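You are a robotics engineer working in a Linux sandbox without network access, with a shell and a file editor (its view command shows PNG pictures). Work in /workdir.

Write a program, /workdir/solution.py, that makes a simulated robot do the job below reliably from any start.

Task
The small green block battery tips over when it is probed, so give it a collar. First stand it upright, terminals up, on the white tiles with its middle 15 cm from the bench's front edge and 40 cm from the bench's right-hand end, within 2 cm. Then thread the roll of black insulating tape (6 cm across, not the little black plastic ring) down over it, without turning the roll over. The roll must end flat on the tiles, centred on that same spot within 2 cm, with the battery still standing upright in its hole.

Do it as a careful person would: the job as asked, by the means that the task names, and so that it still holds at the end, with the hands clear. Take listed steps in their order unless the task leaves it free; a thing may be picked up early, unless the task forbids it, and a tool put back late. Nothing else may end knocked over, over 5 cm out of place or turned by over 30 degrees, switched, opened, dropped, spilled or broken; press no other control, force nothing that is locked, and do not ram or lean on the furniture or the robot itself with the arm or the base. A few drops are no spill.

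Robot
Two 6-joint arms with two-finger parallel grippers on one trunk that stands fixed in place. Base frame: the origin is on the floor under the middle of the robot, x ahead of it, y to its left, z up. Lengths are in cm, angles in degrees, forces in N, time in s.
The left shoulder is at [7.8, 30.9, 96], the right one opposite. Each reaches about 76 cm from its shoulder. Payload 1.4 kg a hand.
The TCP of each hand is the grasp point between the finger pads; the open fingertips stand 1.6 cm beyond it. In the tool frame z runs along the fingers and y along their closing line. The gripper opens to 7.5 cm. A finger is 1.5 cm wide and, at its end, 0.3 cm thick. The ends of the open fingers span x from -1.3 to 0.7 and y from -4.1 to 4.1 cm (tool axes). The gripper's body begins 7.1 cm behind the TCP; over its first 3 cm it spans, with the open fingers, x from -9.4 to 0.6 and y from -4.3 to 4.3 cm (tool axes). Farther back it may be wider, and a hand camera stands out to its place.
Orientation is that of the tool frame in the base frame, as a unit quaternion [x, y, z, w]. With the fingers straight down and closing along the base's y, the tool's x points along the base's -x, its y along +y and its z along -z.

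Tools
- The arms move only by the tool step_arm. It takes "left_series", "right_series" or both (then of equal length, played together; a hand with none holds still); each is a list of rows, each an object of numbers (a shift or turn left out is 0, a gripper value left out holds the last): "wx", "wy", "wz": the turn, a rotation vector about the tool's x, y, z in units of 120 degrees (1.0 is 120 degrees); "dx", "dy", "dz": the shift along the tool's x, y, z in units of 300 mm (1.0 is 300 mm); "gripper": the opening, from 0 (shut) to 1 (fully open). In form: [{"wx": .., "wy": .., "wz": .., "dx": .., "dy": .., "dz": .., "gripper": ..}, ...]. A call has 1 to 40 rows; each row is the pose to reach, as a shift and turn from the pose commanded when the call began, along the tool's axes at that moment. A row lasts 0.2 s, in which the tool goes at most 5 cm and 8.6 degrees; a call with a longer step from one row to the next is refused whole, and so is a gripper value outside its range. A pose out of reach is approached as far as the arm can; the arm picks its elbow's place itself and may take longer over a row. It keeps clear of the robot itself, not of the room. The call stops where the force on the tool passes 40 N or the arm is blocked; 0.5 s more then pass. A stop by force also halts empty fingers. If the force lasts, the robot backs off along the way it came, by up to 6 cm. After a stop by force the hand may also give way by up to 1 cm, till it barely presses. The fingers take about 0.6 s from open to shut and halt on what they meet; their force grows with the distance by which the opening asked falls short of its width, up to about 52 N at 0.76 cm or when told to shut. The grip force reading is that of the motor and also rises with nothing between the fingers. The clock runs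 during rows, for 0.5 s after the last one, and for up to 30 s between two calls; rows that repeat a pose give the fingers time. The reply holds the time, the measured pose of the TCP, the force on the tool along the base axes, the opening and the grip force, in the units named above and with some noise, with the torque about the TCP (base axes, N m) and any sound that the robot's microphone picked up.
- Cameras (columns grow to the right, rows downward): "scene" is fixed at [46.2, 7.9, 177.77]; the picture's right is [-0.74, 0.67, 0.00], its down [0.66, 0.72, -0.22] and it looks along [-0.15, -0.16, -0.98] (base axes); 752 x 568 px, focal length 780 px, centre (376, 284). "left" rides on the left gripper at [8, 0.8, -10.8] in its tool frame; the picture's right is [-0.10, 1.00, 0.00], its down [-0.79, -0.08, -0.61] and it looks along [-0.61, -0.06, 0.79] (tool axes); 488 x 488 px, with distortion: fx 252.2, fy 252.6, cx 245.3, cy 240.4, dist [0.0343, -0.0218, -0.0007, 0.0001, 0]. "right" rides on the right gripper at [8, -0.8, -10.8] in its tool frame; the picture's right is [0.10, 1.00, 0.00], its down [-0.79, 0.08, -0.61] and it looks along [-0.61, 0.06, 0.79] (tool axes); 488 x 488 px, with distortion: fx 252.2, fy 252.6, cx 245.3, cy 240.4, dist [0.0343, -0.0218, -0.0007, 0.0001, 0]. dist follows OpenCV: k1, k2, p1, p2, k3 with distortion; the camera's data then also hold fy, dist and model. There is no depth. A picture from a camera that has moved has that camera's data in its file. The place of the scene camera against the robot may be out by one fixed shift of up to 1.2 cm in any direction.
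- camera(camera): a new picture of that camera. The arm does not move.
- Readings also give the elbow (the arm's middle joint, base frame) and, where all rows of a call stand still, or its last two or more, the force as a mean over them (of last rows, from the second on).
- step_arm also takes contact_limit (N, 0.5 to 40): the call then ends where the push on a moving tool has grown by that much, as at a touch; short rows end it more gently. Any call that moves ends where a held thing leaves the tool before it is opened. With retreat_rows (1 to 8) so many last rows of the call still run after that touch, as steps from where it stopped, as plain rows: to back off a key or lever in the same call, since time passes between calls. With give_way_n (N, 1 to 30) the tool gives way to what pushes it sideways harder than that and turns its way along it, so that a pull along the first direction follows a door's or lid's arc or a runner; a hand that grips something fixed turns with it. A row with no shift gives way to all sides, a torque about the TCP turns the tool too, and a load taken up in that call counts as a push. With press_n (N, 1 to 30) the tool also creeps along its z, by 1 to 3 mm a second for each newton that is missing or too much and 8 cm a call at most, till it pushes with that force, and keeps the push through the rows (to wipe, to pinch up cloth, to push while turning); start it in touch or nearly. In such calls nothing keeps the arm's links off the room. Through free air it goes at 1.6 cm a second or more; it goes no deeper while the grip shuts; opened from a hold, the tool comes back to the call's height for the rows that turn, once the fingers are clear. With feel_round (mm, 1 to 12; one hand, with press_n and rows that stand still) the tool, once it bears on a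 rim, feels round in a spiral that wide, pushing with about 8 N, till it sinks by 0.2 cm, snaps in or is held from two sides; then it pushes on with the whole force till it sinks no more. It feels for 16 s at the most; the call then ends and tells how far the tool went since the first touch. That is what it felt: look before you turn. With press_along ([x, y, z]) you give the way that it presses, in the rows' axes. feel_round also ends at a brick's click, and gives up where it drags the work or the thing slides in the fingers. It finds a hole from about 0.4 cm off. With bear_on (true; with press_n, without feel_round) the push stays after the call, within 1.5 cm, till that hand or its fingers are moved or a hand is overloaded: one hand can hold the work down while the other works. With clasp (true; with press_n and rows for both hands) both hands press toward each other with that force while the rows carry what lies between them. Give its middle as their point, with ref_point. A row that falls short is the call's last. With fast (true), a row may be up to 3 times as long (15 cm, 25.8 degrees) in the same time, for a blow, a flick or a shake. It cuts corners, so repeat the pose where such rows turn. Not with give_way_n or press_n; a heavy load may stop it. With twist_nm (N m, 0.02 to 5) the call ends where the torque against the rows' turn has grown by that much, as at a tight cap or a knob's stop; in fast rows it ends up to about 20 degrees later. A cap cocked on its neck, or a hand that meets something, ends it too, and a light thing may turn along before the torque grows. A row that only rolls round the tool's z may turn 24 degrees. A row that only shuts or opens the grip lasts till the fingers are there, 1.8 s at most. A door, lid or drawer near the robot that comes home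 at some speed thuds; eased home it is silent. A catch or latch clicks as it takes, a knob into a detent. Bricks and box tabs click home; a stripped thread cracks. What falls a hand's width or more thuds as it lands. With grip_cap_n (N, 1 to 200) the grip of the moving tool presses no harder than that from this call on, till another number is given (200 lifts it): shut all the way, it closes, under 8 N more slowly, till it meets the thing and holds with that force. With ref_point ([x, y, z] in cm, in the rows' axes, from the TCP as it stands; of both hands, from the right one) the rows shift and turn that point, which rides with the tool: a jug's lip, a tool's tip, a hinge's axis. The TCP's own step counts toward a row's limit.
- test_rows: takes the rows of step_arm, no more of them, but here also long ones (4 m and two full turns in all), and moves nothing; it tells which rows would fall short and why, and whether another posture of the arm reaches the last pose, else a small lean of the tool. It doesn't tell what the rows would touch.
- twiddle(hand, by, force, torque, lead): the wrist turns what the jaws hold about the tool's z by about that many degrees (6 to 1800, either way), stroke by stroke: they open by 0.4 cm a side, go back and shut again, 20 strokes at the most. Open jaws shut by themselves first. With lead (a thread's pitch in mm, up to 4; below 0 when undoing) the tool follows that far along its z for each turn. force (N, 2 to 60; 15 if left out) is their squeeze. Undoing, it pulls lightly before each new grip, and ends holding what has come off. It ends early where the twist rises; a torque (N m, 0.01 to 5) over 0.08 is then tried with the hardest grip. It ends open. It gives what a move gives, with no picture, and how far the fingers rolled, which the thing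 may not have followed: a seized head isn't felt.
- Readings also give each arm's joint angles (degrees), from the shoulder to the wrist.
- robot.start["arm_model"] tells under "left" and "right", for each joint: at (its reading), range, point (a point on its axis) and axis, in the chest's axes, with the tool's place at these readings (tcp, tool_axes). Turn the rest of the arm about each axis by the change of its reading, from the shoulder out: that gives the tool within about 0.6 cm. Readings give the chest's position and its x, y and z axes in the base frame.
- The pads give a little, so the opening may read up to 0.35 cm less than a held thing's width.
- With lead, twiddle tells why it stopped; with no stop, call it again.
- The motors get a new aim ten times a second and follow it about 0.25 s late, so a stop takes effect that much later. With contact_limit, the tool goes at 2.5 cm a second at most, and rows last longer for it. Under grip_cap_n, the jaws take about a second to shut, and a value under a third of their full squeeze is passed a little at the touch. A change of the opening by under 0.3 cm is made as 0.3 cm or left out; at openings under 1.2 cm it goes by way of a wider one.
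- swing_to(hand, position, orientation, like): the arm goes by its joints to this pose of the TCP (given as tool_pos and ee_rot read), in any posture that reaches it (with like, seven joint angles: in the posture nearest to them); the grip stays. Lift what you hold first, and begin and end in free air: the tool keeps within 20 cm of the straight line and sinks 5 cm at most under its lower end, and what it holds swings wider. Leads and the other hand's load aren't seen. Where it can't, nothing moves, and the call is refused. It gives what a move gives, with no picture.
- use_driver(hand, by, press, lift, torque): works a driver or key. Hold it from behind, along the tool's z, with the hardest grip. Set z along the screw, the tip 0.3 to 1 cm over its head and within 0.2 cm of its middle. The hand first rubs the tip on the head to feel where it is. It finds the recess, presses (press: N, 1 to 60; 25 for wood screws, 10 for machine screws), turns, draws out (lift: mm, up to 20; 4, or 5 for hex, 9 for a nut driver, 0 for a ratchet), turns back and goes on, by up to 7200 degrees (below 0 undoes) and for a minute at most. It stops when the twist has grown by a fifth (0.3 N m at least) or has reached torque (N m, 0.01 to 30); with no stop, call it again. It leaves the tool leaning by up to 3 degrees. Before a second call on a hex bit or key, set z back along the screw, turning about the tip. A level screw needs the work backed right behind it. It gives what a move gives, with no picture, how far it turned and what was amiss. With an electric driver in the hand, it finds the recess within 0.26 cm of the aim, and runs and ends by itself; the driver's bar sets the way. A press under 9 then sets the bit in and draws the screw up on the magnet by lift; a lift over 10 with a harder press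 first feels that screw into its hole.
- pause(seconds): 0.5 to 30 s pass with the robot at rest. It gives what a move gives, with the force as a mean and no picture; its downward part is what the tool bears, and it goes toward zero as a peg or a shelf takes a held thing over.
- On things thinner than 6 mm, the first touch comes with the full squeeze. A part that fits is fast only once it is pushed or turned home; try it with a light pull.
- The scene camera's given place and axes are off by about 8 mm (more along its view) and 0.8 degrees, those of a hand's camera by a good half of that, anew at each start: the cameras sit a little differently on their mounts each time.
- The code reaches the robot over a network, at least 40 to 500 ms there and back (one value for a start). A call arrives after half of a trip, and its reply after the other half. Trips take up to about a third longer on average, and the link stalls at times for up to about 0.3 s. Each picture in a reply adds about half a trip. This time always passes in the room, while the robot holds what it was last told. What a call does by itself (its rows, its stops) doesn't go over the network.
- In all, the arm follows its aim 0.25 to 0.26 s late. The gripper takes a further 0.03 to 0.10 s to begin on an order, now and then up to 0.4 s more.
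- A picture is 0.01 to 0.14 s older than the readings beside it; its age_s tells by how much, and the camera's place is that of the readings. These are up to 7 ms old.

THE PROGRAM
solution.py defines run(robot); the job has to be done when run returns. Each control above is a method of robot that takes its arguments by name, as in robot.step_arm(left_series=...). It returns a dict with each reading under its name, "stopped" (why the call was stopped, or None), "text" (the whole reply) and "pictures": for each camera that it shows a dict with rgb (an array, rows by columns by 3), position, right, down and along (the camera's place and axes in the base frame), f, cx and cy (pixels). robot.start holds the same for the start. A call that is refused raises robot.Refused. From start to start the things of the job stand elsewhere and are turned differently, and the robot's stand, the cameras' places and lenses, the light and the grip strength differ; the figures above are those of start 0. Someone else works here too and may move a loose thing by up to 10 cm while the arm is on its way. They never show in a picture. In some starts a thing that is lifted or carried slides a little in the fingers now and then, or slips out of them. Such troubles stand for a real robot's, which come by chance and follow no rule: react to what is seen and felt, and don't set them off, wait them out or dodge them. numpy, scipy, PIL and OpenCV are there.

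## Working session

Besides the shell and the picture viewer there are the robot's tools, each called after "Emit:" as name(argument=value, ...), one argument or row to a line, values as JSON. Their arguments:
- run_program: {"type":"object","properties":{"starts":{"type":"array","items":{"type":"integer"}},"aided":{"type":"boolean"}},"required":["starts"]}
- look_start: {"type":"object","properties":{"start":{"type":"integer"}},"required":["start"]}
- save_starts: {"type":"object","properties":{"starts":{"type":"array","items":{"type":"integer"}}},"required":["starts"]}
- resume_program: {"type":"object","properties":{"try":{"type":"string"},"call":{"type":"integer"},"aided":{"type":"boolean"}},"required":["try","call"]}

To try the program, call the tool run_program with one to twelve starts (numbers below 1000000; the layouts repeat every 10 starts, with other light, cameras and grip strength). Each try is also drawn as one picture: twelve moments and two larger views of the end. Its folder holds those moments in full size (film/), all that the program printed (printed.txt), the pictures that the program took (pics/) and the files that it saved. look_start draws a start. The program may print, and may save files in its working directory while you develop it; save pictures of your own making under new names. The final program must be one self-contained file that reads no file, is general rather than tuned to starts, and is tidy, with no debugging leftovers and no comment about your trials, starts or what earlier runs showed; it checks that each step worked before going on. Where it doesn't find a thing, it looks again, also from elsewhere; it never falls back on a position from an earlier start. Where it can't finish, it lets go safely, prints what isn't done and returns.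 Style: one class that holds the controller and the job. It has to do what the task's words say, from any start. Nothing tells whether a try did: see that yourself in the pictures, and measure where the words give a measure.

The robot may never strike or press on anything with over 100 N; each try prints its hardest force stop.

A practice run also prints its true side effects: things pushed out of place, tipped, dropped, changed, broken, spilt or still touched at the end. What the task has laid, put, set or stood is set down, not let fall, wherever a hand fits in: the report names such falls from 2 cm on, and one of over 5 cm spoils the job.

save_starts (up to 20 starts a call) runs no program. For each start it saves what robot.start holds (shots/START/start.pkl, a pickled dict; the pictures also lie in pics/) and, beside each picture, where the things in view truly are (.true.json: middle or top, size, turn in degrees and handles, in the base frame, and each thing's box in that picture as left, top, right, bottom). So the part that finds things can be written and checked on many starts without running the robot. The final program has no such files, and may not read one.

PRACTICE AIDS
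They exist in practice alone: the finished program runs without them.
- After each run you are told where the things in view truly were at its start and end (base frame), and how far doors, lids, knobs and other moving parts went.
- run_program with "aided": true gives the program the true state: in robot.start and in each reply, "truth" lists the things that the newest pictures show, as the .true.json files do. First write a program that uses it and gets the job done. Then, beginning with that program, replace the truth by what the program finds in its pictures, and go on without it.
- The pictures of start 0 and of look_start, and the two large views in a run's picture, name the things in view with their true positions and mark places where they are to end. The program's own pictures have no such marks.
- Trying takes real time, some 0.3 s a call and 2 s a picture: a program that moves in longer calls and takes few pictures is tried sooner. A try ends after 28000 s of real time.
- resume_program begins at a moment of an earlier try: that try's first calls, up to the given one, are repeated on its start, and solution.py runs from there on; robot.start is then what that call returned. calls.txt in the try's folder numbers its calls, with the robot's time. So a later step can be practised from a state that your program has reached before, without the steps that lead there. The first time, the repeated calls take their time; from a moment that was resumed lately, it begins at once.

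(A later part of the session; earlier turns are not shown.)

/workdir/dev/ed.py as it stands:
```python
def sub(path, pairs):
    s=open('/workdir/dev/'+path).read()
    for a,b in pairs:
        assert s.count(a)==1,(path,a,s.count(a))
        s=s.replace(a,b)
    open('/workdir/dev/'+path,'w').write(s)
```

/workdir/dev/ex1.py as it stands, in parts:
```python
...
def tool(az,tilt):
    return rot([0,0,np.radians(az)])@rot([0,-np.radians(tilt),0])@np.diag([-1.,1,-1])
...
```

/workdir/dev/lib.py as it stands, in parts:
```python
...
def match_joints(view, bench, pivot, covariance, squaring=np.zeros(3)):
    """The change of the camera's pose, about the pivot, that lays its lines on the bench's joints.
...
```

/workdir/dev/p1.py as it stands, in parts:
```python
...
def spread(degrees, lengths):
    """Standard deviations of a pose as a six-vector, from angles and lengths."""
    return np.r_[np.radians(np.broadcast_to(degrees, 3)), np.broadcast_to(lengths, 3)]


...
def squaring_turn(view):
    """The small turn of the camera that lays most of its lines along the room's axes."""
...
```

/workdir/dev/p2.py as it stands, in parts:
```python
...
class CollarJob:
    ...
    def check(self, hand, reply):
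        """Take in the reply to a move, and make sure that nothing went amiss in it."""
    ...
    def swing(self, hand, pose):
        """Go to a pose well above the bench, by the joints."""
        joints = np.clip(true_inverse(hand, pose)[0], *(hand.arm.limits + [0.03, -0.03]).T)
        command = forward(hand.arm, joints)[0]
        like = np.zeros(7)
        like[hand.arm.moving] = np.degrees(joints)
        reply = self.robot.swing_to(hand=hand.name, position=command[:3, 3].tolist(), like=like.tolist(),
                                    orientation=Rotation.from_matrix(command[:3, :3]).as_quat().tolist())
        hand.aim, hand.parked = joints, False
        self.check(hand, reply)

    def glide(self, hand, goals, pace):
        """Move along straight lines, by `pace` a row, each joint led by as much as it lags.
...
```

```bash
cd /workdir/dev; cat p1.py
```

```text
"""Stand the block battery on its spot on the bench and lower the roll of tape over it.

The arms' own readings are some degrees off, so every picture is first matched to
the joints between the bench's tiles. That gives the true place of the camera, and
of the hand that carries it. Battery and roll are then measured by fitting their
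outlines, on the bench and in the hand. Lengths are in cm, poses are 4 x 4 matrices.
"""
import itertools
from types import SimpleNamespace

import cv2
import numpy as np
from scipy.spatial.transform import Rotation

SPOT_FROM_FRONT = 15.0
SPOT_FROM_END = 40.0
TILE = 23.2

BATTERY_HALF = np.array([1.325, 0.87, 2.27])    # the green body; z points to the terminals
BATTERY_ROUNDING = 0.18
TERMINAL_HEIGHT = 0.3
ROLL_RADIUS = 3.11
ROLL_HALF_HEIGHT = 0.95
CORE_RADIUS = 2.03

HANDS = ("left", "right")
FULL_OPENING = 7.5
FINGERTIPS = np.array([[0.6, -3.95, 1.6], [0.6, 3.95, 1.6]])    # as the hand's camera sees them
FINGER_END = np.array([[0.7, 0, 1.6], [-0.8, 0, 1.6], [-1.3, 0, 0.6]])
PAD = np.array([0.0, 0.0, 0.9])
GRIP_FORCE = 30.0
CARRY_HEIGHT = 1.4
HOVER_HEIGHT = 9.5    # of the fingertips
UP = np.array([0.0, 0.0, 1.0])
MOST_STEPS = 20
MOST_REPEATS = 5    # of one and the same setback in a row
ROW_KEYS = ("wx", "wy", "wz", "dx", "dy", "dz")
ROW_UNITS = np.repeat([np.radians(120), 30.0], 3)

# How far each joint trails its command, going up and going down, and how much play it has that no weight takes up.
JOINT_LAG = np.radians([[0.32, 0.65, 0.45, 0.4, 0.28, 0.25], [-0.32, -1.0, -0.55, -0.45, -0.28, -0.25]])
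JOINT_PLAY = np.radians([0.13, 0, 0, 0, 0, 0])

# Which hand looks at which place in front of the robot, in the order in which they are tried.
LOOKOUTS = [("left", (47, 22)), ("right", (40, -34)), ("right", (47, -10)), ("left", (42, 2)),
            ("right", (33, -48)), ("right", (56, -22)), ("left", (56, 14)), ("left", (40, 44))]


# ---------------------------------------------------------------- geometry

def turn(vector):
    return cv2.Rodrigues(np.asarray(vector, float))[0]


def turn_between(start, end):
    """Rotation vector, in base axes, that takes one pose's axes to another's."""
    return Rotation.from_matrix(end[:3, :3] @ start[:3, :3].T).as_rotvec()


def make_pose(axes, place):
    pose = np.eye(4)
    pose[:3, :3] = axes
    pose[:3, 3] = place
    return pose


def square_up(columns):
    return Rotation.from_matrix(np.array(columns, float).T).as_matrix()


def shifted(pose, shift):
    return make_pose(pose[:3, :3], pose[:3, 3] + shift)


def nudged(pose, change):
    """The pose turned about its origin by change[:3] and shifted by change[3:]."""
    return make_pose(turn(change[:3]) @ pose[:3, :3], pose[:3, 3] + change[3:])


def pivoted(pose, pivot, change):
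    """The pose turned about a pivot by change[:3] and shifted by change[3:]."""
    return shifted(make_pose(turn(change[:3]), change[3:]) @ shifted(pose, -pivot), pivot)


def difference(start, end):
    return np.r_[turn_between(start, end), end[:3, 3] - start[:3, 3]]


def in_steps(start, goals, length, degrees):
    """Poses along straight lines through the goals, no farther apart than this."""
    poses = []
    for goal in goals:
        change = difference(start, goal)
        count = 1 + int(max(np.linalg.norm(change[3:]) / length, np.degrees(np.linalg.norm(change[:3])) / degrees))
        poses += [nudged(start, change * step / count) for step in range(1, count + 1)]
        start = goal
    return poses


def apart(one, other):
    """The level distance between two places."""
    return np.linalg.norm(one[:2] - other[:2])


def placed(pose, points):
    return points @ pose[:3, :3].T + pose[:3, 3]


def yawed(degrees):
    return turn(UP * np.radians(degrees))


def bearing(vector):
    return np.degrees(np.arctan2(vector[1], vector[0]))


def tilt(axis):
    return np.degrees(np.arccos(np.clip(axis[2], -1, 1)))


def tool_pose(place, heading, lean):
    """Fingers closing level, pointing down and leaning towards the heading."""
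    axes = yawed(heading) @ turn([0, -np.radians(lean), 0]) @ np.diag([-1.0, 1.0, -1.0])
    return make_pose(axes, place)


def spread(degrees, lengths):
    """Standard deviations of a pose as a six-vector, from angles and lengths."""
    return np.r_[np.radians(np.broadcast_to(degrees, 3)), np.broadcast_to(lengths, 3)]


def circle(radius, height, count=48):
    angles = np.linspace(0, 2 * np.pi, count, endpoint=False)
    return np.c_[radius * np.cos(angles), radius * np.sin(angles), np.full(count, height)]


def rounded_box(half, rounding):
    octant = np.array([d for d in itertools.product((0, 1, 2), repeat=3) if max(d) == 2], float)
    corner = half - rounding + rounding * octant / np.linalg.norm(octant, axis=1)[:, None]
    return np.vstack([corner * signs for signs in itertools.product((-1, 1), repeat=3)])


# ---------------------------------------------------------------- pictures

def make_view(picture):
    """A picture with the tiles' white scaled to 1, its lens, its pose and a mask of what is in free sight."""
    rgb = picture["rgb"].astype(np.float32)
    paleness = rgb.min(axis=2)
    white = np.median(rgb[paleness >= np.percentile(paleness, 80)], axis=0)
    lens = np.array([[picture["f"], 0, picture["cx"]],
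                     [0, picture.get("fy", picture["f"]), picture["cy"]], [0, 0, 1]], float)
    axes = square_up([picture["right"], picture["down"], picture["along"]])
    return SimpleNamespace(image=rgb / white, lens=lens, dist=np.array(picture.get("dist", np.zeros(5)), float),
                           pose=make_pose(axes, picture["position"]), free=np.ones_like(paleness))


def seen_from(view, pose, **changes):
    return SimpleNamespace(**{**vars(view), "pose": pose, **changes})


def project(view, points):
    local = (points - view.pose[:3, 3]) @ view.pose[:3, :3]
    depth = np.maximum(local[..., 2], 1e-2)
    x, y = local[..., 0] / depth, local[..., 1] / depth
    k1, k2, p1, p2, k3 = view.dist
    r2 = np.minimum(x * x + y * y, 2.5)
    scale = 1 + r2 * (k1 + r2 * (k2 + r2 * k3))
    bent = np.stack([x * scale + 2 * p1 * x * y + p2 * (r2 + 2 * x * x),
                     y * scale + 2 * p2 * x * y + p1 * (r2 + 2 * y * y)], axis=-1)
    return bent * view.lens.diagonal()[:2] + view.lens[:2, 2]


def sight_lines(view, pixels):
    """Directions through these pixels in the camera's axes, with depth 1."""
    flat = cv2.undistortPoints(np.array(pixels, float).reshape(-1, 1, 2), view.lens, view.dist)
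    return np.c_[flat[:, 0], np.ones(len(flat))]


def on_level(camera, sights, height):
    """Where a camera's sight lines meet a level plane (very far off if they rise)."""
    rays = sights @ camera[:3, :3].T
    return camera[:3, 3] + rays * ((height - camera[2, 3]) / np.minimum(rays[:, 2:], -1e-3))


def sample(image, pixels):
    """The image at a two-dimensional array of pixels; black outside the picture."""
    pixels = np.clip(pixels, -10, 5000).astype(np.float32)
    return cv2.remap(image, pixels[..., 0], pixels[..., 1], cv2.INTER_LINEAR)


def is_green(colour):
    red, green, blue = np.moveaxis(colour, -1, 0)
    return (2 * green > red + blue + 0.06) & (green > red + 0.015) & (green > blue)


def is_tan(colour):
    red, green, blue = np.moveaxis(colour, -1, 0)
    return (red > 1.18 * blue + 0.02) & (green > 1.06 * blue) & (red > green)


def is_black(colour):
    return (colour.max(axis=-1) < 0.48) & (np.ptp(colour, axis=-1) < 0.08)


def is_pale(colour):
    return (colour.min(axis=-1) > 0.58) & ~is_green(colour) & ~is_tan(colour)


def ridge_points(view):
    """Middles and normals of thin dark lines on a pale ground, to a fraction of a pixel."""
    red = view.image[..., 0]
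    best = None
    for scale in (1.2, 2.2):
        dy, dx = np.gradient(cv2.GaussianBlur(np.log(red + 0.05), (0, 0), scale))
        dxy, dxx = np.gradient(dx)
        dyy = np.gradient(dy, axis=0)
        bend = (dxx + dyy) / 2 + np.hypot((dxx - dyy) / 2, dxy)
        angle = np.arctan2(2 * dxy, dxx - dyy) / 2
        offset = -(dx * np.cos(angle) + dy * np.sin(angle)) / np.maximum(bend, 1e-6)
        found = np.stack([bend * (scale ** 2 + 1), np.cos(angle), np.sin(angle), offset])
        best = found if best is None else np.where(found[0] > 1.15 * best[0], found, best)
    strength, nx, ny, offset = best
    rows, columns = np.nonzero((strength > 0.03) & (abs(offset) * np.maximum(abs(nx), abs(ny)) < 0.55))
    normals = np.c_[nx[rows, columns], ny[rows, columns]]
    points = np.c_[columns, rows] + offset[rows, columns][:, None] * normals
    ground = cv2.GaussianBlur(red, (0, 0), 1)
    limit = np.array(red.shape[::-1]) - 1
    sides = np.array([ground[tuple(np.clip(np.rint(points + step * normals).astype(int), 0, limit).T[::-1])]
                      for step in (-7, 7)])
    keep = ((sides.min(axis=0) > 0.5) & (np.ptp(sides, axis=0) < 0.15 * sides.max(axis=0))
            & (points > 5).all(axis=1) & (points < limit - 5).all(axis=1))
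    return points[keep], normals[keep], strength[rows, columns][keep]


def straight_lines(view):
    """The straight dark lines of a picture, longest first, each with its ends' sight lines."""
    pixels, normals, strengths = ridge_points(view)
    if len(pixels) < 30:
        return []
    focal = view.lens[0, 0]
    points = sight_lines(view, pixels)[:, :2] * focal
    free = np.ones(len(points), bool)
    tried = ~free
    lines = []
    for seed in np.random.default_rng(0).permutation(len(points)):
        if tried[seed]:
            continue
        middle, normal = points[seed], normals[seed]
        along = np.array([-normal[1], normal[0]])
        for reach, width in ((12, 1.5), (30, 1.0), (70, 0.8), (200, 0.7), (900, 0.6), (900, 0.6)):
            members = np.nonzero(free & (abs((points - middle) @ normal) < width)
                                 & (abs((points - middle) @ along) < reach) & (abs(normals @ normal) > 0.97))[0]
            if len(members) < 8:
                break
            middle = points[members].mean(axis=0)
            normal, along = np.linalg.eigh(np.cov(points[members].T))[1].T
        tried[members] = True
        members = members[np.argsort(points[members] @ along)]
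        runs = np.split(members, np.nonzero(np.diff(points[members] @ along) > 4)[0] + 1)
        runs = [run for run in runs if len(run) > 8 and np.ptp(points[run] @ along) > 14]
        length = sum(np.ptp(points[run] @ along) for run in runs)
        if length < 35:
            continue
        members = np.concatenate(runs)
        middle = points[members].mean(axis=0)
        variances, axes = np.linalg.eigh(np.cov(points[members].T))
        if variances[0] < 0.2 ** 2:
            stations = (points[members] - middle) @ axes[:, 1]
            ends = (middle + np.outer([stations.min(), stations.max()], axes[:, 1])) / focal
            lines.append(SimpleNamespace(ends=np.c_[ends, [1, 1]], length=length,
                                         strength=np.median(strengths[members])))
            free[members] = False
    return sorted(lines, key=lambda line: -line.length)


def squaring_turn(view):
    """The small turn of the camera that lays most of its lines along the room's axes."""
    if len(view.lines) < 4:
        return np.zeros(3)
    planes = np.array([np.cross(*line.ends) for line in view.lines]) @ view.pose[:3, :3].T
    planes /= np.linalg.norm(planes, axis=1)[:, None]
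    lengths = np.array([line.length for line in view.lines])
    best_score, best = -np.inf, None
    for trio in itertools.combinations(range(min(len(planes), 10)), 3):
        weights, change = np.isin(range(len(planes)), trio) * lengths, np.zeros(3)
        for step in range(5):
            turned = planes @ turn(change).T
            axes = np.eye(3)[abs(turned).argmin(axis=1)]
            misses = (turned * axes).sum(axis=1)
            if step >= 2:
                weights = lengths * np.exp(-(misses * lengths / 0.8) ** 2)
            slopes = np.cross(turned, axes) * weights[:, None]
            change -= np.linalg.solve(slopes.T @ slopes + 9 * np.eye(3), slopes.T @ (misses * weights) + 9 * change)
        score = (weights / np.sqrt(lengths)).sum() - (np.linalg.norm(change) / 0.04) ** 2
        if score > best_score:
            best_score, best = score, change
    return best


def level_lines(view, height):
    """Lines that could be joints on this level: (line, the axis across it, its ends, the near one first).

    A joint looks the darker the wider it is in the picture; those of the floor are fainter, cables darker.
    """
    for line in view.lines:
        ends = on_level(view.pose, line.ends, height)
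        ends = ends[np.argsort(np.linalg.norm(ends - view.pose[:3, 3], axis=1))]
        run = abs(ends[1] - ends[0])[:2]
        if run.min() > 0.35 * run.max() or np.linalg.norm(ends[1] - view.pose[:3, 3]) > 300:
            continue
        middle = on_level(view.pose, line.ends.mean(axis=0, keepdims=True), height)
        across, along = project(view, middle + np.eye(3)[np.argsort(run)]) - project(view, middle)
        scale = abs(np.linalg.det([across, along])) / (np.linalg.norm(along) + 1e-9)
        if min(0.02 * scale, 0.18) < line.strength < 0.06 * scale + 0.08:
            yield line, int(run.argmin()), ends


def true_mount(views, mount):
    """A hand camera's place on its tool, from the open fingertips, which stay dark in all its pictures."""
    brightest = np.max([view.image[..., 0] for view in views], axis=0)
    steps = np.arange(-36, 36, 0.25)
    equations, values = [0.1 * np.eye(3)], [0.1 * mount[:3, 3]]
    for tip, expected in zip(FINGERTIPS, project(seen_from(views[0], mount), FINGERTIPS)):
        pixels = expected + np.stack(np.meshgrid(steps, steps), axis=-1)
        patch = sample(brightest, pixels)
        dark = patch < (np.percentile(patch, 5) + np.percentile(patch, 70)) / 2
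        _, labels, stats, _ = cv2.connectedComponentsWithStats(
            cv2.morphologyEx(dark.astype(np.uint8), cv2.MORPH_OPEN, np.ones((9, 9), np.uint8)))
        if len(stats) < 2:
            return None
        finger = 1 + stats[1:, cv2.CC_STAT_AREA].argmax()
        rows = slice(stats[finger, cv2.CC_STAT_TOP], stats[finger, cv2.CC_STAT_TOP] + 8)
        ray = mount[:3, :3] @ sight_lines(views[0], pixels[rows][labels[rows] == finger].mean(axis=0))[0]
        equations.append(np.eye(3) - np.outer(ray, ray) / (ray @ ray))
        values.append(equations[-1] @ tip)
    place, misfit = np.linalg.lstsq(np.vstack(equations), np.concatenate(values), rcond=None)[:2]
    return make_pose(mount[:3, :3], place) if misfit[0] < 0.17 ** 2 else None


# ---------------------------------------------------------------- fitting outlines

def is_battery_edge(inner, outer):
    return is_green(inner) & ~is_green(outer) & (outer[..., 0] > np.minimum(inner + 0.15, 1.35 * inner + 0.03)[..., 0])


def is_tape_edge(inner, outer):
    return is_black(inner) & ~is_black(outer) & (outer[..., 0] > inner[..., 0] + 0.15)


def is_core_edge(inner, outer):
    return is_tan(inner) & is_black(outer)


# A thing is a list of convex parts: their points, a test of the colours on both sides
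# of the outline, and the sign of the step in brightness on the way out.
BATTERY = [(rounded_box(BATTERY_HALF, BATTERY_ROUNDING), is_battery_edge, 1)]
ROLL = [(np.vstack([circle(ROLL_RADIUS, -ROLL_HALF_HEIGHT), circle(ROLL_RADIUS, ROLL_HALF_HEIGHT)]), is_tape_edge, 1),
        (circle(CORE_RADIUS, ROLL_HALF_HEIGHT), is_core_edge, -1)]


def is_glancing(view, pose, rim):
    """Which points of the battery's outline bound a face seen so flat that its gloss mirrors the tiles."""
    points, towards = (rim - pose[:3, 3]) @ pose[:3, :3], (view.pose[:3, 3] - rim) @ pose[:3, :3]
    facing = np.sign(points) * towards * (abs(points) > BATTERY_HALF - 1.1 * BATTERY_ROUNDING)
    return facing.max(axis=1) < 0.33 * np.linalg.norm(towards, axis=1)


def outline(view, points):
    """Points along a convex part's outline, their pixels and the outward normals there."""
    pixels = project(view, points)
    hull = cv2.convexHull(pixels.astype(np.float32), returnPoints=False).ravel()
    following = np.roll(hull, -1)
    sides = pixels[following] - pixels[hull]
    lengths = np.linalg.norm(sides, axis=1) + 1e-9
    walked = np.cumsum(lengths)
    stations = np.linspace(0, walked[-1], int(np.clip(walked[-1] / 2, 24, 200)), endpoint=False)
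    side = np.searchsorted(walked, stations, side="right")
    left_over = ((walked[side] - stations) / lengths[side])[:, None]
    rim = left_over * points[hull[side]] + (1 - left_over) * points[following[side]]
    return rim, project(view, rim), sides[side] @ [[0, -1], [1, 0]] / lengths[side][:, None]


def edge_offsets(view, pixels, normals, reach, is_edge, sign):
    """How far along each normal the part's edge lies in the picture (NaN if none is seen)."""
    steps = np.arange(-reach - 2, reach + 2.1, 0.5)
    colours = sample(view.image, pixels[:, None] + steps[:, None] * normals[:, None])
    slope = sign * (colours[:, 5:-3, 0] ** 2 - colours[:, 3:-5, 0] ** 2)    # squared: light, not grey levels
    if sign > 0:
        fitting = is_edge(colours[:, :-8], colours[:, 8:])
    else:
        fitting = is_edge(colours[:, 2:-6], colours[:, 8:]) & (slope > 0.02)
    before, peak, after = slope[:, :-2], slope[:, 1:-1], slope[:, 2:]
    steps = steps[5:-5]
    merit = np.where(fitting[:, 1:-1] & (peak >= before) & (peak > after), peak / (1 + (steps / reach) ** 2), 0)
    best = np.arange(len(merit)), merit.argmax(axis=1)
    bend = np.maximum(2 * peak[best] - before[best] - after[best], 1e-6)
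    return np.where(merit[best] > 0, steps[best[1]] + 0.25 * (after[best] - before[best]) / bend, np.nan)


def fit(thing, views, guess, doubt, reaches=(10, 6, 4, 3, 2, 2)):
    """Move a thing's pose from the guess, known to within the doubt, onto its edges in the views.

    The result tells which share of the outline in free sight lies on edges (support) and
    which share has bare tiles just inside it or the battery's green just outside (conflict).
    """
    pose = guess
    stiffness = np.diag(doubt ** -2.0)
    for reach in reaches:
        normal_matrix, pull = stiffness.copy(), stiffness @ -difference(guess, pose)
        in_sight, on_edge, wrong = [], 0, 0
        for view, (points, is_edge, sign) in itertools.product(views, thing):
            rim, pixels, normals = outline(view, placed(pose, points))
            beside = pixels + np.multiply.outer([-2.5, 2.5], normals)
            inner, outer = sample(view.image, beside)
            free = sample(view.free, beside)[1] > 0.5
            if thing is BATTERY:
                free &= ~is_glancing(view, pose, rim)
                wrong += np.sum(free & is_green(outer) & (outer[:, 0] < 0.5))
            offsets = np.where(free, edge_offsets(view, pixels, normals, reach, is_edge, sign), np.nan)
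            in_sight += free.tolist()
            on_edge += np.sum(abs(offsets) < 0.8)
            wrong += np.sum(free & is_pale(inner) & (sign > 0))
            by_shift = np.stack([((project(view, rim + 0.01 * axis) - pixels) * normals).sum(axis=1) / 0.01
                                 for axis in np.eye(3)], axis=1)
            slopes = np.c_[np.cross(rim - pose[:3, 3], by_shift), by_shift]
            weights = np.nan_to_num(1 / (1 + (offsets / (0.25 * reach)) ** 2))
            normal_matrix += slopes.T @ (slopes * weights[:, None])
            pull += slopes.T @ (weights * np.nan_to_num(offsets))
        pose = nudged(pose, np.linalg.solve(normal_matrix, pull))
    support, conflict = np.array([on_edge, wrong]) / max(sum(in_sight), 0.5 * len(in_sight))
    return SimpleNamespace(pose=pose, support=support, conflict=conflict, merit=support - 2 * conflict, views=views)
```

```bash
cd /workdir/dev; cat p1b.py p1c.py; cat dbg.py rec.py build.sh
```

```text
# ---------------------------------------------------------------- the bench

def tile_grid(views):
    """The height and the offsets of the square grid that most lines of the views lie on."""
    offsets = np.arange(0, TILE, 0.1)
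    best_score, best = -1, None
    for height in np.arange(60, 92, 0.25):
        votes = np.zeros((2, len(offsets)))
        for view in views:
            for line, axis, ends in level_lines(view, height):
                misses = (ends[0, axis] - offsets + TILE / 2) % TILE - TILE / 2
                votes[axis] += np.sqrt(line.length) * line.strength * np.exp(-(misses / 1.3) ** 2)
        if votes.max(axis=1).sum() > best_score:
            best_score, best = votes.max(axis=1).sum(), (height, offsets[votes.argmax(axis=1)])
    return SimpleNamespace(height=best[0], joints=best[1], corner=np.full(2, -np.inf))


def match_joints(view, bench, pivot, covariance, squaring=np.zeros(3)):
    """The change of the camera's pose, about the pivot, that lays its lines on the bench's joints.

    Returns the change, its covariance and the number of lines that fit.
    """
    def solve(chosen, change):
        sights, along, anchors, noise = (np.concatenate(column) for column in zip(*chosen))
        for _ in range(3):
            pose = pivoted(view.pose, pivot, change)
            rays = sights @ pose[:3, :3].T
            normals = np.cross(along, anchors - pose[:3, 3])
            scale = view.lens[0, 0] / np.linalg.norm(normals @ pose[:3, :2], axis=1) / noise
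            misses = (normals * rays).sum(axis=1) * scale
            by_shift = np.cross(along, rays)
            slopes = np.c_[np.cross(rays, normals) + np.cross(pose[:3, 3] - pivot, by_shift), by_shift] * scale[:, None]
            remaining = np.linalg.inv(slopes.T @ slopes + stiffness)
            step = -remaining @ (slopes.T @ misses + stiffness @ change)
            change = change + step
        cost = ((misses + slopes @ step) ** 2).sum() + change @ stiffness @ change
        return SimpleNamespace(chosen=chosen, change=change, covariance=remaining, cost=cost)

    stiffness = np.linalg.inv(covariance)
    first = np.r_[squaring, 0, 0, 0]
    candidates = []
    for line, axis, ends in level_lines(seen_from(view, pivoted(view.pose, pivot, first)), bench.height):
        anchor = np.r_[ends[0, :2], bench.height]
        anchor[axis] = bench.joints[axis] + TILE * np.round((anchor[axis] - bench.joints[axis]) / TILE)
        if anchor[axis] > bench.corner[axis] and ends[:, 1 - axis].mean() > bench.corner[1 - axis]:
            candidates.append((line.ends, [np.eye(3)[1 - axis]] * 2, [anchor] * 2, [0.15 + 12 / line.length] * 2))
    best = nothing = SimpleNamespace(chosen=[], change=np.zeros(6), covariance=covariance, cost=0.0)
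    best_score = 0
    for seed in range(min(5, len(candidates))):
        state = nothing
        for candidate in candidates[seed:] + candidates[:seed]:
            wider = solve(state.chosen + [candidate], state.change if state.chosen else first)
            if wider.cost < state.cost + 14:
                state = wider
        score = sum(6 + 2 / noise[0] for *_, noise in state.chosen) - state.cost
        if score > best_score:
            best_score, best = score, state
    return best.change, best.covariance, len(best.chosen)


def bench_edge(views, bench, axis):
    """Where the joints that run along this axis begin, or None if the views don't show that."""
    stations = np.arange(-90, 90, 0.1)
    joint, bare = np.zeros((2, len(stations)))
    for view, row in itertools.product(views, range(-3, 4)):
        points = np.full((len(stations), 3), bench.height)
        points[:, axis], points[:, 1 - axis] = stations, bench.joints[1 - axis] + row * TILE
        across = np.array([-0.7, -0.1, 0, 0.1, 0.7])[:, None, None] * np.eye(3)[1 - axis]
        pixels = project(view, points + across)
        shades = sample(view.image[..., 0], pixels)
        ground, middle = shades[[0, -1]].min(axis=0), shades[1:-1].min(axis=0)
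        seen = (ground > 0.4) & (np.linalg.norm(pixels[-1] - pixels[0], axis=1) > 5)
        dark = seen & (middle < 0.85 * ground)
        if dark.sum() > 80:
            joint += dark
            bare += seen & (middle > 0.93 * ground)
    edge = np.cumsum(bare - joint).argmax()
    inside, outside = slice(edge, edge + 40), slice(max(edge - 40, 0), edge)
    if joint[inside].sum() > 25 + 2 * bare[inside].sum() and bare[outside].sum() > 25 + 2 * joint[outside].sum():
        return stations[edge]
    return None


# ---------------------------------------------------------------- arms

def make_arm(model, chest):
    moving = [index for index, (low, high) in enumerate(model["range"]) if high > low]
    limits = np.radians(model["range"])[moving]
    limits[2, 0] += np.radians(18)    # keeps the elbow bent
    axes = np.array(model["axis"])[moving]
    return SimpleNamespace(moving=moving, limits=limits, at=np.radians(model["at"])[moving],
                           points=np.array(model["point"])[moving] + chest,
                           axes=axes / np.linalg.norm(axes, axis=1)[:, None],
                           tool=make_pose(square_up(model["tool_axes"]), np.add(model["tcp"], chest)))


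def forward(arm, joints):
    """The tool's pose at these joint angles, and how it turns and shifts with each of them."""
    carried = np.eye(4)
    points, axes = [], []
    for point, axis, angle in zip(arm.points, arm.axes, joints - arm.at):
        points.append(placed(carried, point))
        axes.append(carried[:3, :3] @ axis)
        rotation = turn(axis * angle)
        carried = carried @ make_pose(rotation, point - rotation @ point)
    pose = carried @ arm.tool
    return pose, np.c_[axes, np.cross(axes, pose[:3, 3] - points)].T


def inverse(arm, pose, joints=None):
    """Joint angles for a pose, and how many degrees they keep from their limits.

    For a pose out of reach: the angles that come nearest, and minus the distance that is left.
    """
    if joints is None:
        outward = bearing(pose[:3, 3] - arm.points[0])
        roll = (outward - bearing(pose[:3, 1]) + 270) % 360 - 180
        joints = np.radians([outward * arm.axes[0, 2], 45, 65, 50, 90, np.clip(-roll * arm.axes[5, 2], -110, 110)])
    weights = np.array([20, 20, 20, 1, 1, 1])
    low, high = arm.limits.T
    for _ in range(25):
        reached, slopes = forward(arm, joints)
        miss, slopes = weights * difference(reached, pose), weights[:, None] * slopes
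        if np.linalg.norm(miss) < 0.002:
            return joints, np.degrees(abs(arm.limits - joints[:, None]).min())
        slopes[:, np.where(miss @ slopes < 0, joints <= low, joints >= high)] = 0
        step = np.linalg.solve(slopes.T @ slopes + 0.3 * np.eye(6), miss @ slopes)
        joints = np.clip(joints + step * 0.45 / max(abs(step).max(), 0.45), low, high)
        if abs(step).max() < 1e-5:
            break
    return joints, -np.linalg.norm(miss)


def read_joints(arm, reply, name):
    """An arm's joint angles, made finer than they are read by the reading of its tool's pose."""
    joints = np.radians(reply[f"{name}_joint angles"])[arm.moving]
    read = make_pose(Rotation.from_quat(reply[f"{name}_ee_rot"]).as_matrix(), reply[f"{name}_tool_pos"])
    reached, slopes = forward(arm, joints)
    weights = np.radians(0.04) / spread(0.07, 0.02)
    miss, slopes = weights * difference(reached, read), weights[:, None] * slopes
    return joints + np.linalg.solve(slopes.T @ slopes + np.eye(6), miss @ slopes)


def make_hand(start, name):
    """All that is known of one arm.

    `joints` are as read and `aim` as commanded; `pose` is the true pose of the tool,
    which the readings miss by `error`; `load` is the pose of what it holds, in the tool's axes.
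    """
    arm = make_arm(start["arm_model"][name], start["chest position"])
    joints = read_joints(arm, start, name)
    pose = forward(arm, joints)[0]
    mount = np.linalg.inv(pose) @ make_view(start["pictures"][name]).pose
    return SimpleNamespace(name=name, arm=arm, joints=joints, aim=joints, pose=pose, gap=start[f"{name}_finger_gap"],
                           stated_mount=mount, mount=mount, lag=JOINT_LAG.copy(), parked=False,
                           error=np.zeros(12), covariance=None, last_seen=None, held=None, load=None)


def error_slopes(arm, joints):
    """How the tool's pose depends on offsets of the joints, a turn in the tool's axes and a shift."""
    pose, slopes = forward(arm, joints)
    return np.c_[slopes, np.vstack([pose[:3, :3], np.zeros((3, 3))]), np.eye(6)[:, 3:]]


def true_pose(hand, joints):
    return nudged(forward(hand.arm, joints)[0], error_slopes(hand.arm, joints) @ hand.error)


def true_inverse(hand, pose, joints=None):
    """Like inverse, for a pose that the tool is truly to have."""
    if joints is None:
        joints = inverse(hand.arm, pose)[0]
    return inverse(hand.arm, nudged(pose, -error_slopes(hand.arm, joints) @ hand.error), joints)


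def hand_balls(gap):
    """Balls that enclose fingers, gripper and camera: x, y, z in the tool's axes, and radius."""
    side = np.array([[-0.1, gap / 2 + 0.1, 1.0, 0.7], [-0.5, gap / 2 + 0.4, -0.5, 1.0], [-1.2, gap / 2 + 1, -2.5, 1.5],
                     [-2.0, gap / 2 + 1.8, -5.2, 2.2], [-1.5, 2.5, -8.8, 2.5], [-7.8, 2.8, -8.7, 2.2],
                     [8.0, 0.6, -11.3, 3.0], [0.0, 0.0, -15.0, 4.5]])
    return np.vstack([side, side * [1, -1, 1, 1]])


def beside_fingers(camera, gap):
    """A mask of the pixels that the hand doesn't cover; the camera's pose is given in the tool's axes."""
    mask = np.ones_like(camera.free)
    finger = np.array([[0.7, -0.4, 2.0], [0.7, 0.9, 2.0], [0.7, 5, -5.5], [0.7, 6, -9], [-9.4, -0.3, -7.1]])
    for side in (-1, 1):
        cv2.fillPoly(mask, [project(camera, (finger + [0, gap / 2, 0]) * [1, side, 1]).astype(np.int32)], 0)
    mask[int(project(camera, np.array([0.7, 0, -4]))[1]):] = 0
    return mask


def room_at(place, posts):
    return np.min(np.linalg.norm(posts[:, :2] - place[:2], axis=1) - posts[:, 3], initial=20)


def clearance(pose, balls, posts):
    """The least distance between balls that ride with a pose and posts (x, y, top, radius)."""
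    places = placed(pose, balls[:, :3])
    posts = posts[np.linalg.norm(posts[:, :2] - pose[:2, 3], axis=1) < 22]
    aside = np.linalg.norm(places[:, None, :2] - posts[:, :2], axis=2) - posts[:, 3]
    above = places[:, 2:] - posts[:, 2]
    return np.min(np.hypot(np.maximum(aside, 0), np.maximum(above, 0)) - balls[:, 3:], initial=10)


# ---------------------------------------------------------------- battery and roll

def solid(thing):
    return thing.parts[0][0]


def upper_axis(pose):
    """The one of a thing's own axes that points most nearly up."""
    index = abs(pose[2, :3]).argmax()
    return np.eye(3)[index] * np.sign(pose[2, index])


def rested(thing, pose, height):
    """The nearest pose in which the thing lies flat on this level."""
    axis = pose[:3, :3] @ upper_axis(pose)
    level = make_pose(turn(np.cross(axis, UP) / np.sinc(tilt(axis) / 180)) @ pose[:3, :3], pose[:3, 3])
    return shifted(level, UP * (height - placed(level, solid(thing))[:, 2].min()))


def posts_of(thing):
    top = placed(thing.pose, solid(thing))[:, 2].max() + TERMINAL_HEIGHT
    if thing.parts is ROLL:
        return np.array([[*thing.pose[:2, 3], top, ROLL_RADIUS]])
    return np.array([[*place[:2], top, 1.6] for place in placed(thing.pose, np.outer([-1.3, 0, 1.3], UP))])


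def without(view, thing, pose):
    """A view's mask of free sight, less what a thing in this pose covers."""
    hull = cv2.convexHull(np.clip(project(view, placed(pose, solid(thing))), -2000, 2000).astype(np.int32))
    return cv2.polylines(cv2.fillConvexPoly(view.free.copy(), hull, 0), [hull], True, 0, thickness=15)


def colour_patches(view, thing):
    """Sight lines to the patches of a picture that have the thing's telling colour."""
    colours = cv2.GaussianBlur(view.image, (0, 0), 0.7)
    mask = is_green(colours)
    if thing.parts is ROLL:
        near_black = cv2.dilate(is_black(colours).astype(np.uint8), np.ones((7, 7), np.uint8)) > 0
        mask = is_tan(colours) & near_black
    mask = cv2.morphologyEx(mask.astype(np.uint8), cv2.MORPH_CLOSE, np.ones((5, 5), np.uint8))
    stats = cv2.connectedComponentsWithStats(mask)[2][1:]
    stats = stats[stats[:, cv2.CC_STAT_AREA] > 25]
    if len(stats) == 0:
        return np.zeros((0, 3)), np.zeros(0)
    return sight_lines(view, stats[:, :2] + stats[:, 2:4] / 2), stats[:, 2:4].max(axis=1) / view.lens[0, 0]


def terminal_evidence(view, pose):
    """Positive if a view shows the terminals at the battery's +z end, negative if at the other."""
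    towards = (view.pose[:3, 3] - pose[:3, 3]) @ pose[:3, :3]
    end, distance = np.sign(towards[2]), np.linalg.norm(towards)
    facing = (abs(towards[2]) - BATTERY_HALF[2]) / distance
    studs = np.vstack([circle(0.15, BATTERY_HALF[2] + 0.1, 6) + [x, 0, 0] for x in (-0.64, 0.64)])
    face = np.array([[x, y, BATTERY_HALF[2]] for x in (-1.05, -0.1, 0.1, 1.05) for y in (-0.55, 0, 0.55)])
    colours = sample(view.image, project(view, placed(pose, np.array([studs, face]) * [1, 1, end])))
    greenness = (colours[..., 1] - colours[..., 0]) / (colours[..., 1] + colours[..., 0] + 1e-3)
    studs, face = np.median(greenness[0]), np.percentile(greenness[1], 75)
    if facing < 0.3 or face < 0.1:
        return 0.0
    return end * facing * (0.6 - np.clip(studs / face, 0.2, 1)) / distance


# ---- development tracing ----
np.set_printoptions(precision=2, suppress=True, linewidth=200)
_trace = []
def _wrap(name, show):
    f = getattr(CollarJob, name)
    def g(self, *a, **k):
        try:
            return f(self, *a, **k)
        finally:
            _trace.append(f"[{len(getattr(self.robot, 'log', []))}] {name} " + show(self, *a, **k))
            open('trace.txt', 'a').write(_trace[-1] + '\n')
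    setattr(CollarJob, name, g)
def _thing(j, t):
    for h in j.hands.values():
        if h.held is t:
            P = h.pose @ h.load
            return f"held {P[:3,3]-j.spot} t{tilt(P[:3,2]):.1f} in{h.load[:3,3]}"
    return 'None' if t.pose is None else f"{t.pose[:3,3]-j.spot} t{tilt(t.pose[:3,2]):.0f} y{bearing(t.pose[:3,0]):.0f}"
_wrap('look', lambda j, h, **k: f"{h.name[0]} n{j._n} B {_thing(j, j.battery)} R {_thing(j, j.roll)}")
_wrap('settle', lambda j, h, goal, *a, **k: f"miss {difference(goal, h.pose)[3:]} {np.degrees(np.linalg.norm(difference(goal, h.pose)[:3])):.1f}")
_wrap('carry', lambda j, h, goal: f"miss {difference(goal, h.pose)[3:]}")
_wrap('pick', lambda j, h, t, grip: f"{h.name} {t.name} h{bearing(grip[:3,1]@yawed(90)):.0f} l{180-tilt(grip[:3,2]):.0f} gap {h.gap}")
_wrap('find_bench', lambda j: f"{j.spot} {vars(j.bench) if j.bench else ''}")
_loc = CollarJob.locate
def _locate(self, view):
    p = view.hand.pose
    _loc(self, view)
    self._n = f"{view.joint_count} d{np.linalg.norm(difference(p, view.hand.pose)[3:]):.2f}/{np.degrees(np.linalg.norm(difference(p, view.hand.pose)[:3])):.1f}"
CollarJob.locate = _locate


# ---- development recorder ----
import pickle as _pickle
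class _Rec:
    def __init__(s, robot):
        s._r = robot; s.start = robot.start; s.Refused = robot.Refused
        s.log = [('start', {}, robot.start)]
    def __getattr__(s, n):
        f = getattr(s._r, n)
        def g(**k):
            try: r = f(**k)
            except s.Refused as e:
                s.log.append((n, k, {'refused': str(e), 'pictures': {}})); raise
            s.log.append((n, k, r)); return r
        return g
_run = run
def run(robot):
    r = _Rec(robot)
    try:
        _run(r)
    finally:
        _pickle.dump(r.log, open('log.pkl', 'wb'))
#!/bin/sh
cd /workdir/dev; cat p1.py p1b.py p1c.py p2.py > lib.py
if [ "$1" = final ]; then cp lib.py ../solution.py; else cat lib.py $1 rec.py > ../solution.py; fi
```

```bash
cd /workdir/dev; sed -n 326,400p p2.py; ls ../runs | tail -15; cat t21.py
```

```text
    # ------------------------------------------------------------ seeing

    def photograph(self, hand, picture=None):
        view = make_view(picture or self.robot.camera(camera=hand.name)["pictures"][hand.name])
        view.hand, view.gap, view.joints = hand, hand.gap, hand.joints
        view.lines = straight_lines(view)
        return view

    def locate(self, view):
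        """Match a view to the joints, and correct what is known of its arm's errors by that."""
        hand = view.hand
        if hand.covariance is None:
            hand.error = np.zeros(12)
            hand.covariance = np.diag(np.r_[np.radians([0.7, 0.7, 0.7, 2, 2, 2]), spread(1.5, 0.5)] ** 2)
        else:
            moved = np.degrees(abs(view.joints - hand.last_seen).max())
            drift = np.r_[0.6 * JOINT_PLAY, spread(0.1 + 0.008 * moved, 0.035 + 0.004 * moved)]
            hand.covariance += np.diag(drift ** 2)
        hand.last_seen = view.joints
        slopes = error_slopes(hand.arm, view.joints)
        tool = true_pose(hand, view.joints)
        view.pose = tool @ hand.mount
        before = slopes @ hand.covariance @ slopes.T
        change, after, count = match_joints(view, self.bench, tool[:3, 3], before)
        if count < 4:
            slack = np.diag(spread(2, 0.6) ** 2)
            retry = match_joints(view, self.bench, tool[:3, 3], before + slack, squaring_turn(view))
            if retry[2] >= max(4, count + 2):
                change, after, count = retry
                hand.covariance[6:, 6:] += slack
                before = before + slack
        tool = nudged(tool, change)
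        gain = hand.covariance @ slopes.T @ np.linalg.inv(before)
        hand.error = hand.error + gain @ (difference(forward(hand.arm, view.joints)[0], tool) - slopes @ hand.error)
        hand.covariance = hand.covariance - gain @ (before - after) @ gain.T
        hand.pose = true_pose(hand, hand.joints)
        view.pose, view.joint_count = tool @ hand.mount, count
        view.free = beside_fingers(seen_from(view, hand.mount), view.gap)

    def find_bench(self):
        """Look round until the bench's front edge and right-hand end are seen, then find the things."""
        views = list(self.first_views)
        for count, (name, place) in enumerate(LOOKOUTS):
            self.look_out(self.hands[name], place)
            views.insert(0, self.photograph(self.hands[name]))
            if count >= 2 and self.measure_bench(views):
                break
        else:
            raise RuntimeError("the corner of the bench is not to be seen")
        self.spot = np.r_[self.bench.corner + [SPOT_FROM_FRONT, SPOT_FROM_END], self.bench.height]
        x, y = np.meshgrid(np.arange(0.5, 32, 0.25), np.arange(0.5, 90, 0.25))
        self.cells = np.stack([x, y, 0 * x], axis=-1) + np.r_[self.bench.corner, self.bench.height]
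        self.clutter = np.zeros(x.shape, bool)
        views = [view for view in views if view.joint_count >= 3]
        for thing in (self.battery, self.roll):
            self.search(thing, views)
        for view in reversed(views):
            self.map_clutter(view)

    def measure_bench(self, views):
        for hand in self.hands.values():
            mount = true_mount([view for view in views if view.hand is hand], hand.stated_mount)
            if mount is None:
                return False
            hand.mount = mount
        for view in views:
            tool = forward(view.hand.arm, view.joints)[0]
            view.pose = tool @ view.hand.mount
            view.pose = pivoted(view.pose, tool[:3, 3], np.r_[squaring_turn(view), 0, 0, 0])
        self.bench = tile_grid(views)
        for axis in (0, 1, 0, 1):
            for hand in self.hands.values():
                hand.covariance = None
            for view in views:
                self.locate(view)
011_start315
011_start316
011_start318
012_start217
012_start420
012_start421
012_start422
012_start423
012_start424
012_start425
012_start426
012_start427
012_start428
012_start429
012_start430
# in-hand fits from the logs, following the recorded calls (no control)
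from replay import *
import time
def follow(run,hook,last=10**9):
    L=pickle.load(open(f'/workdir/runs/{run}/log.pkl','rb'));r=Fake(L);j=CollarJob(r)
    j.find_bench();i=len(r.log)
    while i<min(len(L),last):
        n,k,q=L[i]
        if 'refused' in q: i+=1;continue
        h=j.hands[k.get('hand') or k.get('camera') or ('left' if 'left_series' in k else 'right')]
        if n=='camera':
            r.log=[0]*i;v=j.look(h);hook(j,i,h,v)
        else:
            g=[x['gripper'] for x in k.get(h.name+'_series',[]) if 'gripper' in x]
            if g and g[-1]==0:
                t=min([t for t in (j.battery,j.roll) if t.pose is not None],key=lambda t:apart(t.pose[:3,3],h.pose[:3,3]))
                h.load=np.linalg.inv(h.pose)@t.pose;h.load[1,3]=0;j.forget(t);h.held=t
            elif g and h.held:
                h.held.pose=rested(h.held,h.pose@h.load,j.bench.height);h.held=None
            try: j.check(h,q)
            except RuntimeError as e: print(i,e)
        i+=1
    return j
if __name__=='__main__':
    ims=[]
    def hook(j,i,h,v):
        if h.held is j.battery and len(ims)<lim:
            cam=seen_from(v,h.mount,free=beside_fingers(seen_from(v,h.mount),h.gap));f=fit(BATTERY,[cam],h.load,spread(.01,.001),(2,))
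            im=overlay(v,things(j)[:1],150,2,np.array([250,225]));P=h.pose@h.load
            cv2.putText(im,f'{i} s{f.support:.2f} c{f.conflict:.2f} t{tilt(P[:3,2]):.1f} h{j.height(j.battery,P):.2f}',(5,290),0,.55,(255,0,255),2);ims.append(im)
    for s,last,lim in ((3,26,4),(5,25,7),(4,33,12),(1,31,15),(6,31,18)):
        follow(f'007_start{s}',hook,last)
    save('m_a.png',montage(ims,6))
```

```bash
cd /workdir/dev; cp p2.py bak/p2_c9.py; python - <<'E'
from ed import sub
sub('p2.py',[
('''        """Go to a pose well above the bench, by the joints."""''','''        """Go to a pose well above the bench, by the joints, and wait till the arm has stopped swaying."""'''),
('''        hand.aim, hand.parked = joints, False
        self.check(hand, reply)
''','''        hand.aim, hand.parked = joints, False
        self.check(hand, reply)
        self.check(hand, self.robot.pause(seconds=SWAY_TIME))
'''),
('''        if count < 4:
            slack = np.diag(spread(2, 0.6) ** 2)
            retry = match_joints(view, self.bench, tool[:3, 3], before + slack, squaring_turn(view))
            if retry[2] >= max(4, count + 2):
                change, after, count = retry
                hand.covariance[6:, 6:] += slack
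                before = before + slack
''','''        for slack in (np.diag(spread(2, 0.6) ** 2), np.diag(spread(4, 2) ** 2)):
            if count < 4:
                retry = match_joints(view, self.bench, tool[:3, 3], before + slack, squaring_turn(view))
                if retry[2] >= max(4, count + 2) or retry[2] >= count + 3:
                    change, after, count = retry
                    hand.covariance[6:, 6:] += slack
                    before = before + slack
'''),
])
sub('p1.py',[('''UP = np.array([0.0, 0.0, 1.0])
''','''SWAY_TIME = 1.2
UP = np.array([0.0, 0.0, 1.0])
''')])
E
./build.sh dbg.py; cat ../runs/012_start217/trace.txt | head -30; cat ../runs/012_start427/trace.txt | head
```

```text
[7] find_bench [49.7   0.3  79.75] {'height': np.float64(79.75), 'joints': array([15. ,  9.7]), 'corner': array([ 34.7, -39.7])}
[10] look l n4 d3.01/4.1 B [6.24 3.58 2.26] t0 y17 R [  4.83 -12.51   0.95] t0 y-0
[12] settle miss [-0.1  -0.04  0.23] 0.2
[13] look l n1 d0.06/0.5 B None R None
[13] pick left battery h-75 l28 gap 5.29
[17] look l n1 d0.02/0.1 B None R None
[19] look l n4 d1.16/3.2 B [6.23 3.61 2.27] t0 y17 R [  4.84 -12.52   0.95] t0 y-0
[21] look l n0 d0.00/0.0 B None R None
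[21] pick left battery h-73 l36 gap 7.29
[23] look l n4 d1.52/1.0 B [6.23 3.6  2.27] t0 y17 R [  4.82 -12.52   0.95] t0 y0
[25] look l n4 d1.67/2.4 B [6.23 3.58 2.26] t0 y18 R [  4.8  -12.55   0.95] t0 y-0
[30] settle miss [-0.03 -0.    0.04] 0.3
[31] look l n4 d1.76/2.6 B [6.23 3.58 2.26] t0 y17 R [  4.81 -12.54   0.95] t0 y-0
[32] settle miss [ 0.08 -0.08  0.14] 0.4
[33] look l n4 d0.27/0.1 B [6.22 3.58 2.29] t0 y17 R [  4.81 -12.54   0.95] t0 y-0
[34] settle miss [ 0.07 -0.06  0.09] 0.2
[37] look l n4 d0.12/0.1 B held [5.91 3.71 3.17] t0.3 in[0.37 0.01 1.29] R [  4.81 -12.54   0.95] t0 y-0
[37] pick left battery h-73 l28 gap 2.59
[38] carry miss [-0.07  0.12  1.04]
[39] look l n4 d0.23/0.5 B held [0.08 0.22 3.17] t1.0 in[0.37 0.01 1.29] R [  4.81 -12.54   0.95] t0 y-0
[39] settle miss [0.1  0.21 0.2 ] 1.0
[40] look l n4 d0.01/0.0 B held [0.09 0.22 3.17] t1.0 in[0.37 0.01 1.3 ] R [  4.81 -12.54   0.95] t0 y-0
[42] look l n4 d0.05/0.0 B held [0.08 0.18 2.28] t0.1 in[0.37 0.01 1.34] R [  4.81 -12.54   0.95] t0 y-0
[46] look l n3 d0.08/0.1 B [0.09 0.21 2.26] t0 y30 R [  4.83 -12.51   0.96] t0 y0
[49] look r n4 d0.25/0.5 B [0.1  0.19 2.27] t0 y30 R [  4.85 -12.49   0.95] t0 y0
[51] settle miss [-0.02  0.03  0.03] 0.3
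[52] look r n3 d0.29/0.2 B [0.11 0.14 2.27] t0 y30 R [  4.87 -12.47   0.94] t0 y-0
[53] settle miss [0.06 0.06 0.1 ] 0.2
[54] look r n3 d0.04/0.1 B [0.11 0.14 2.27] t0 y30 R [  4.86 -12.47   0.95] t0 y0
[54] settle miss [0.07 0.02 0.09] 0.2
[7] find_bench [50.    0.8  79.25] {'height': np.float64(79.25), 'joints': array([15.3, 10.2]), 'corner': array([ 35. , -39.2])}
[10] look l n1 d0.59/1.4 B None R [  4.82 -12.51   0.96] t0 y0
[10] pick left battery h14 l28 gap 7.51
[12] look l n5 d0.35/1.3 B [6.23 3.6  2.27] t0 y18 R [  4.83 -12.53   0.95] t0 y-0
[14] look l n1 d0.17/0.4 B [6.23 3.6  2.27] t0 y18 R [  4.83 -12.53   0.95] t0 y-0
[16] settle miss [-0.05 -0.03 -0.22] 0.4
[17] look l n2 d0.22/1.1 B [6.23 3.52 2.28] t0 y17 R [  4.83 -12.53   0.95] t0 y-0
[19] settle miss [-0.09  0.11  0.12] 0.2
[20] look l n2 d0.14/0.2 B [6.18 3.51 2.27] t0 y17 R [  4.83 -12.53   0.95] t0 y-0
[24] settle miss [ 0.07 -0.04  0.19] 0.1
```

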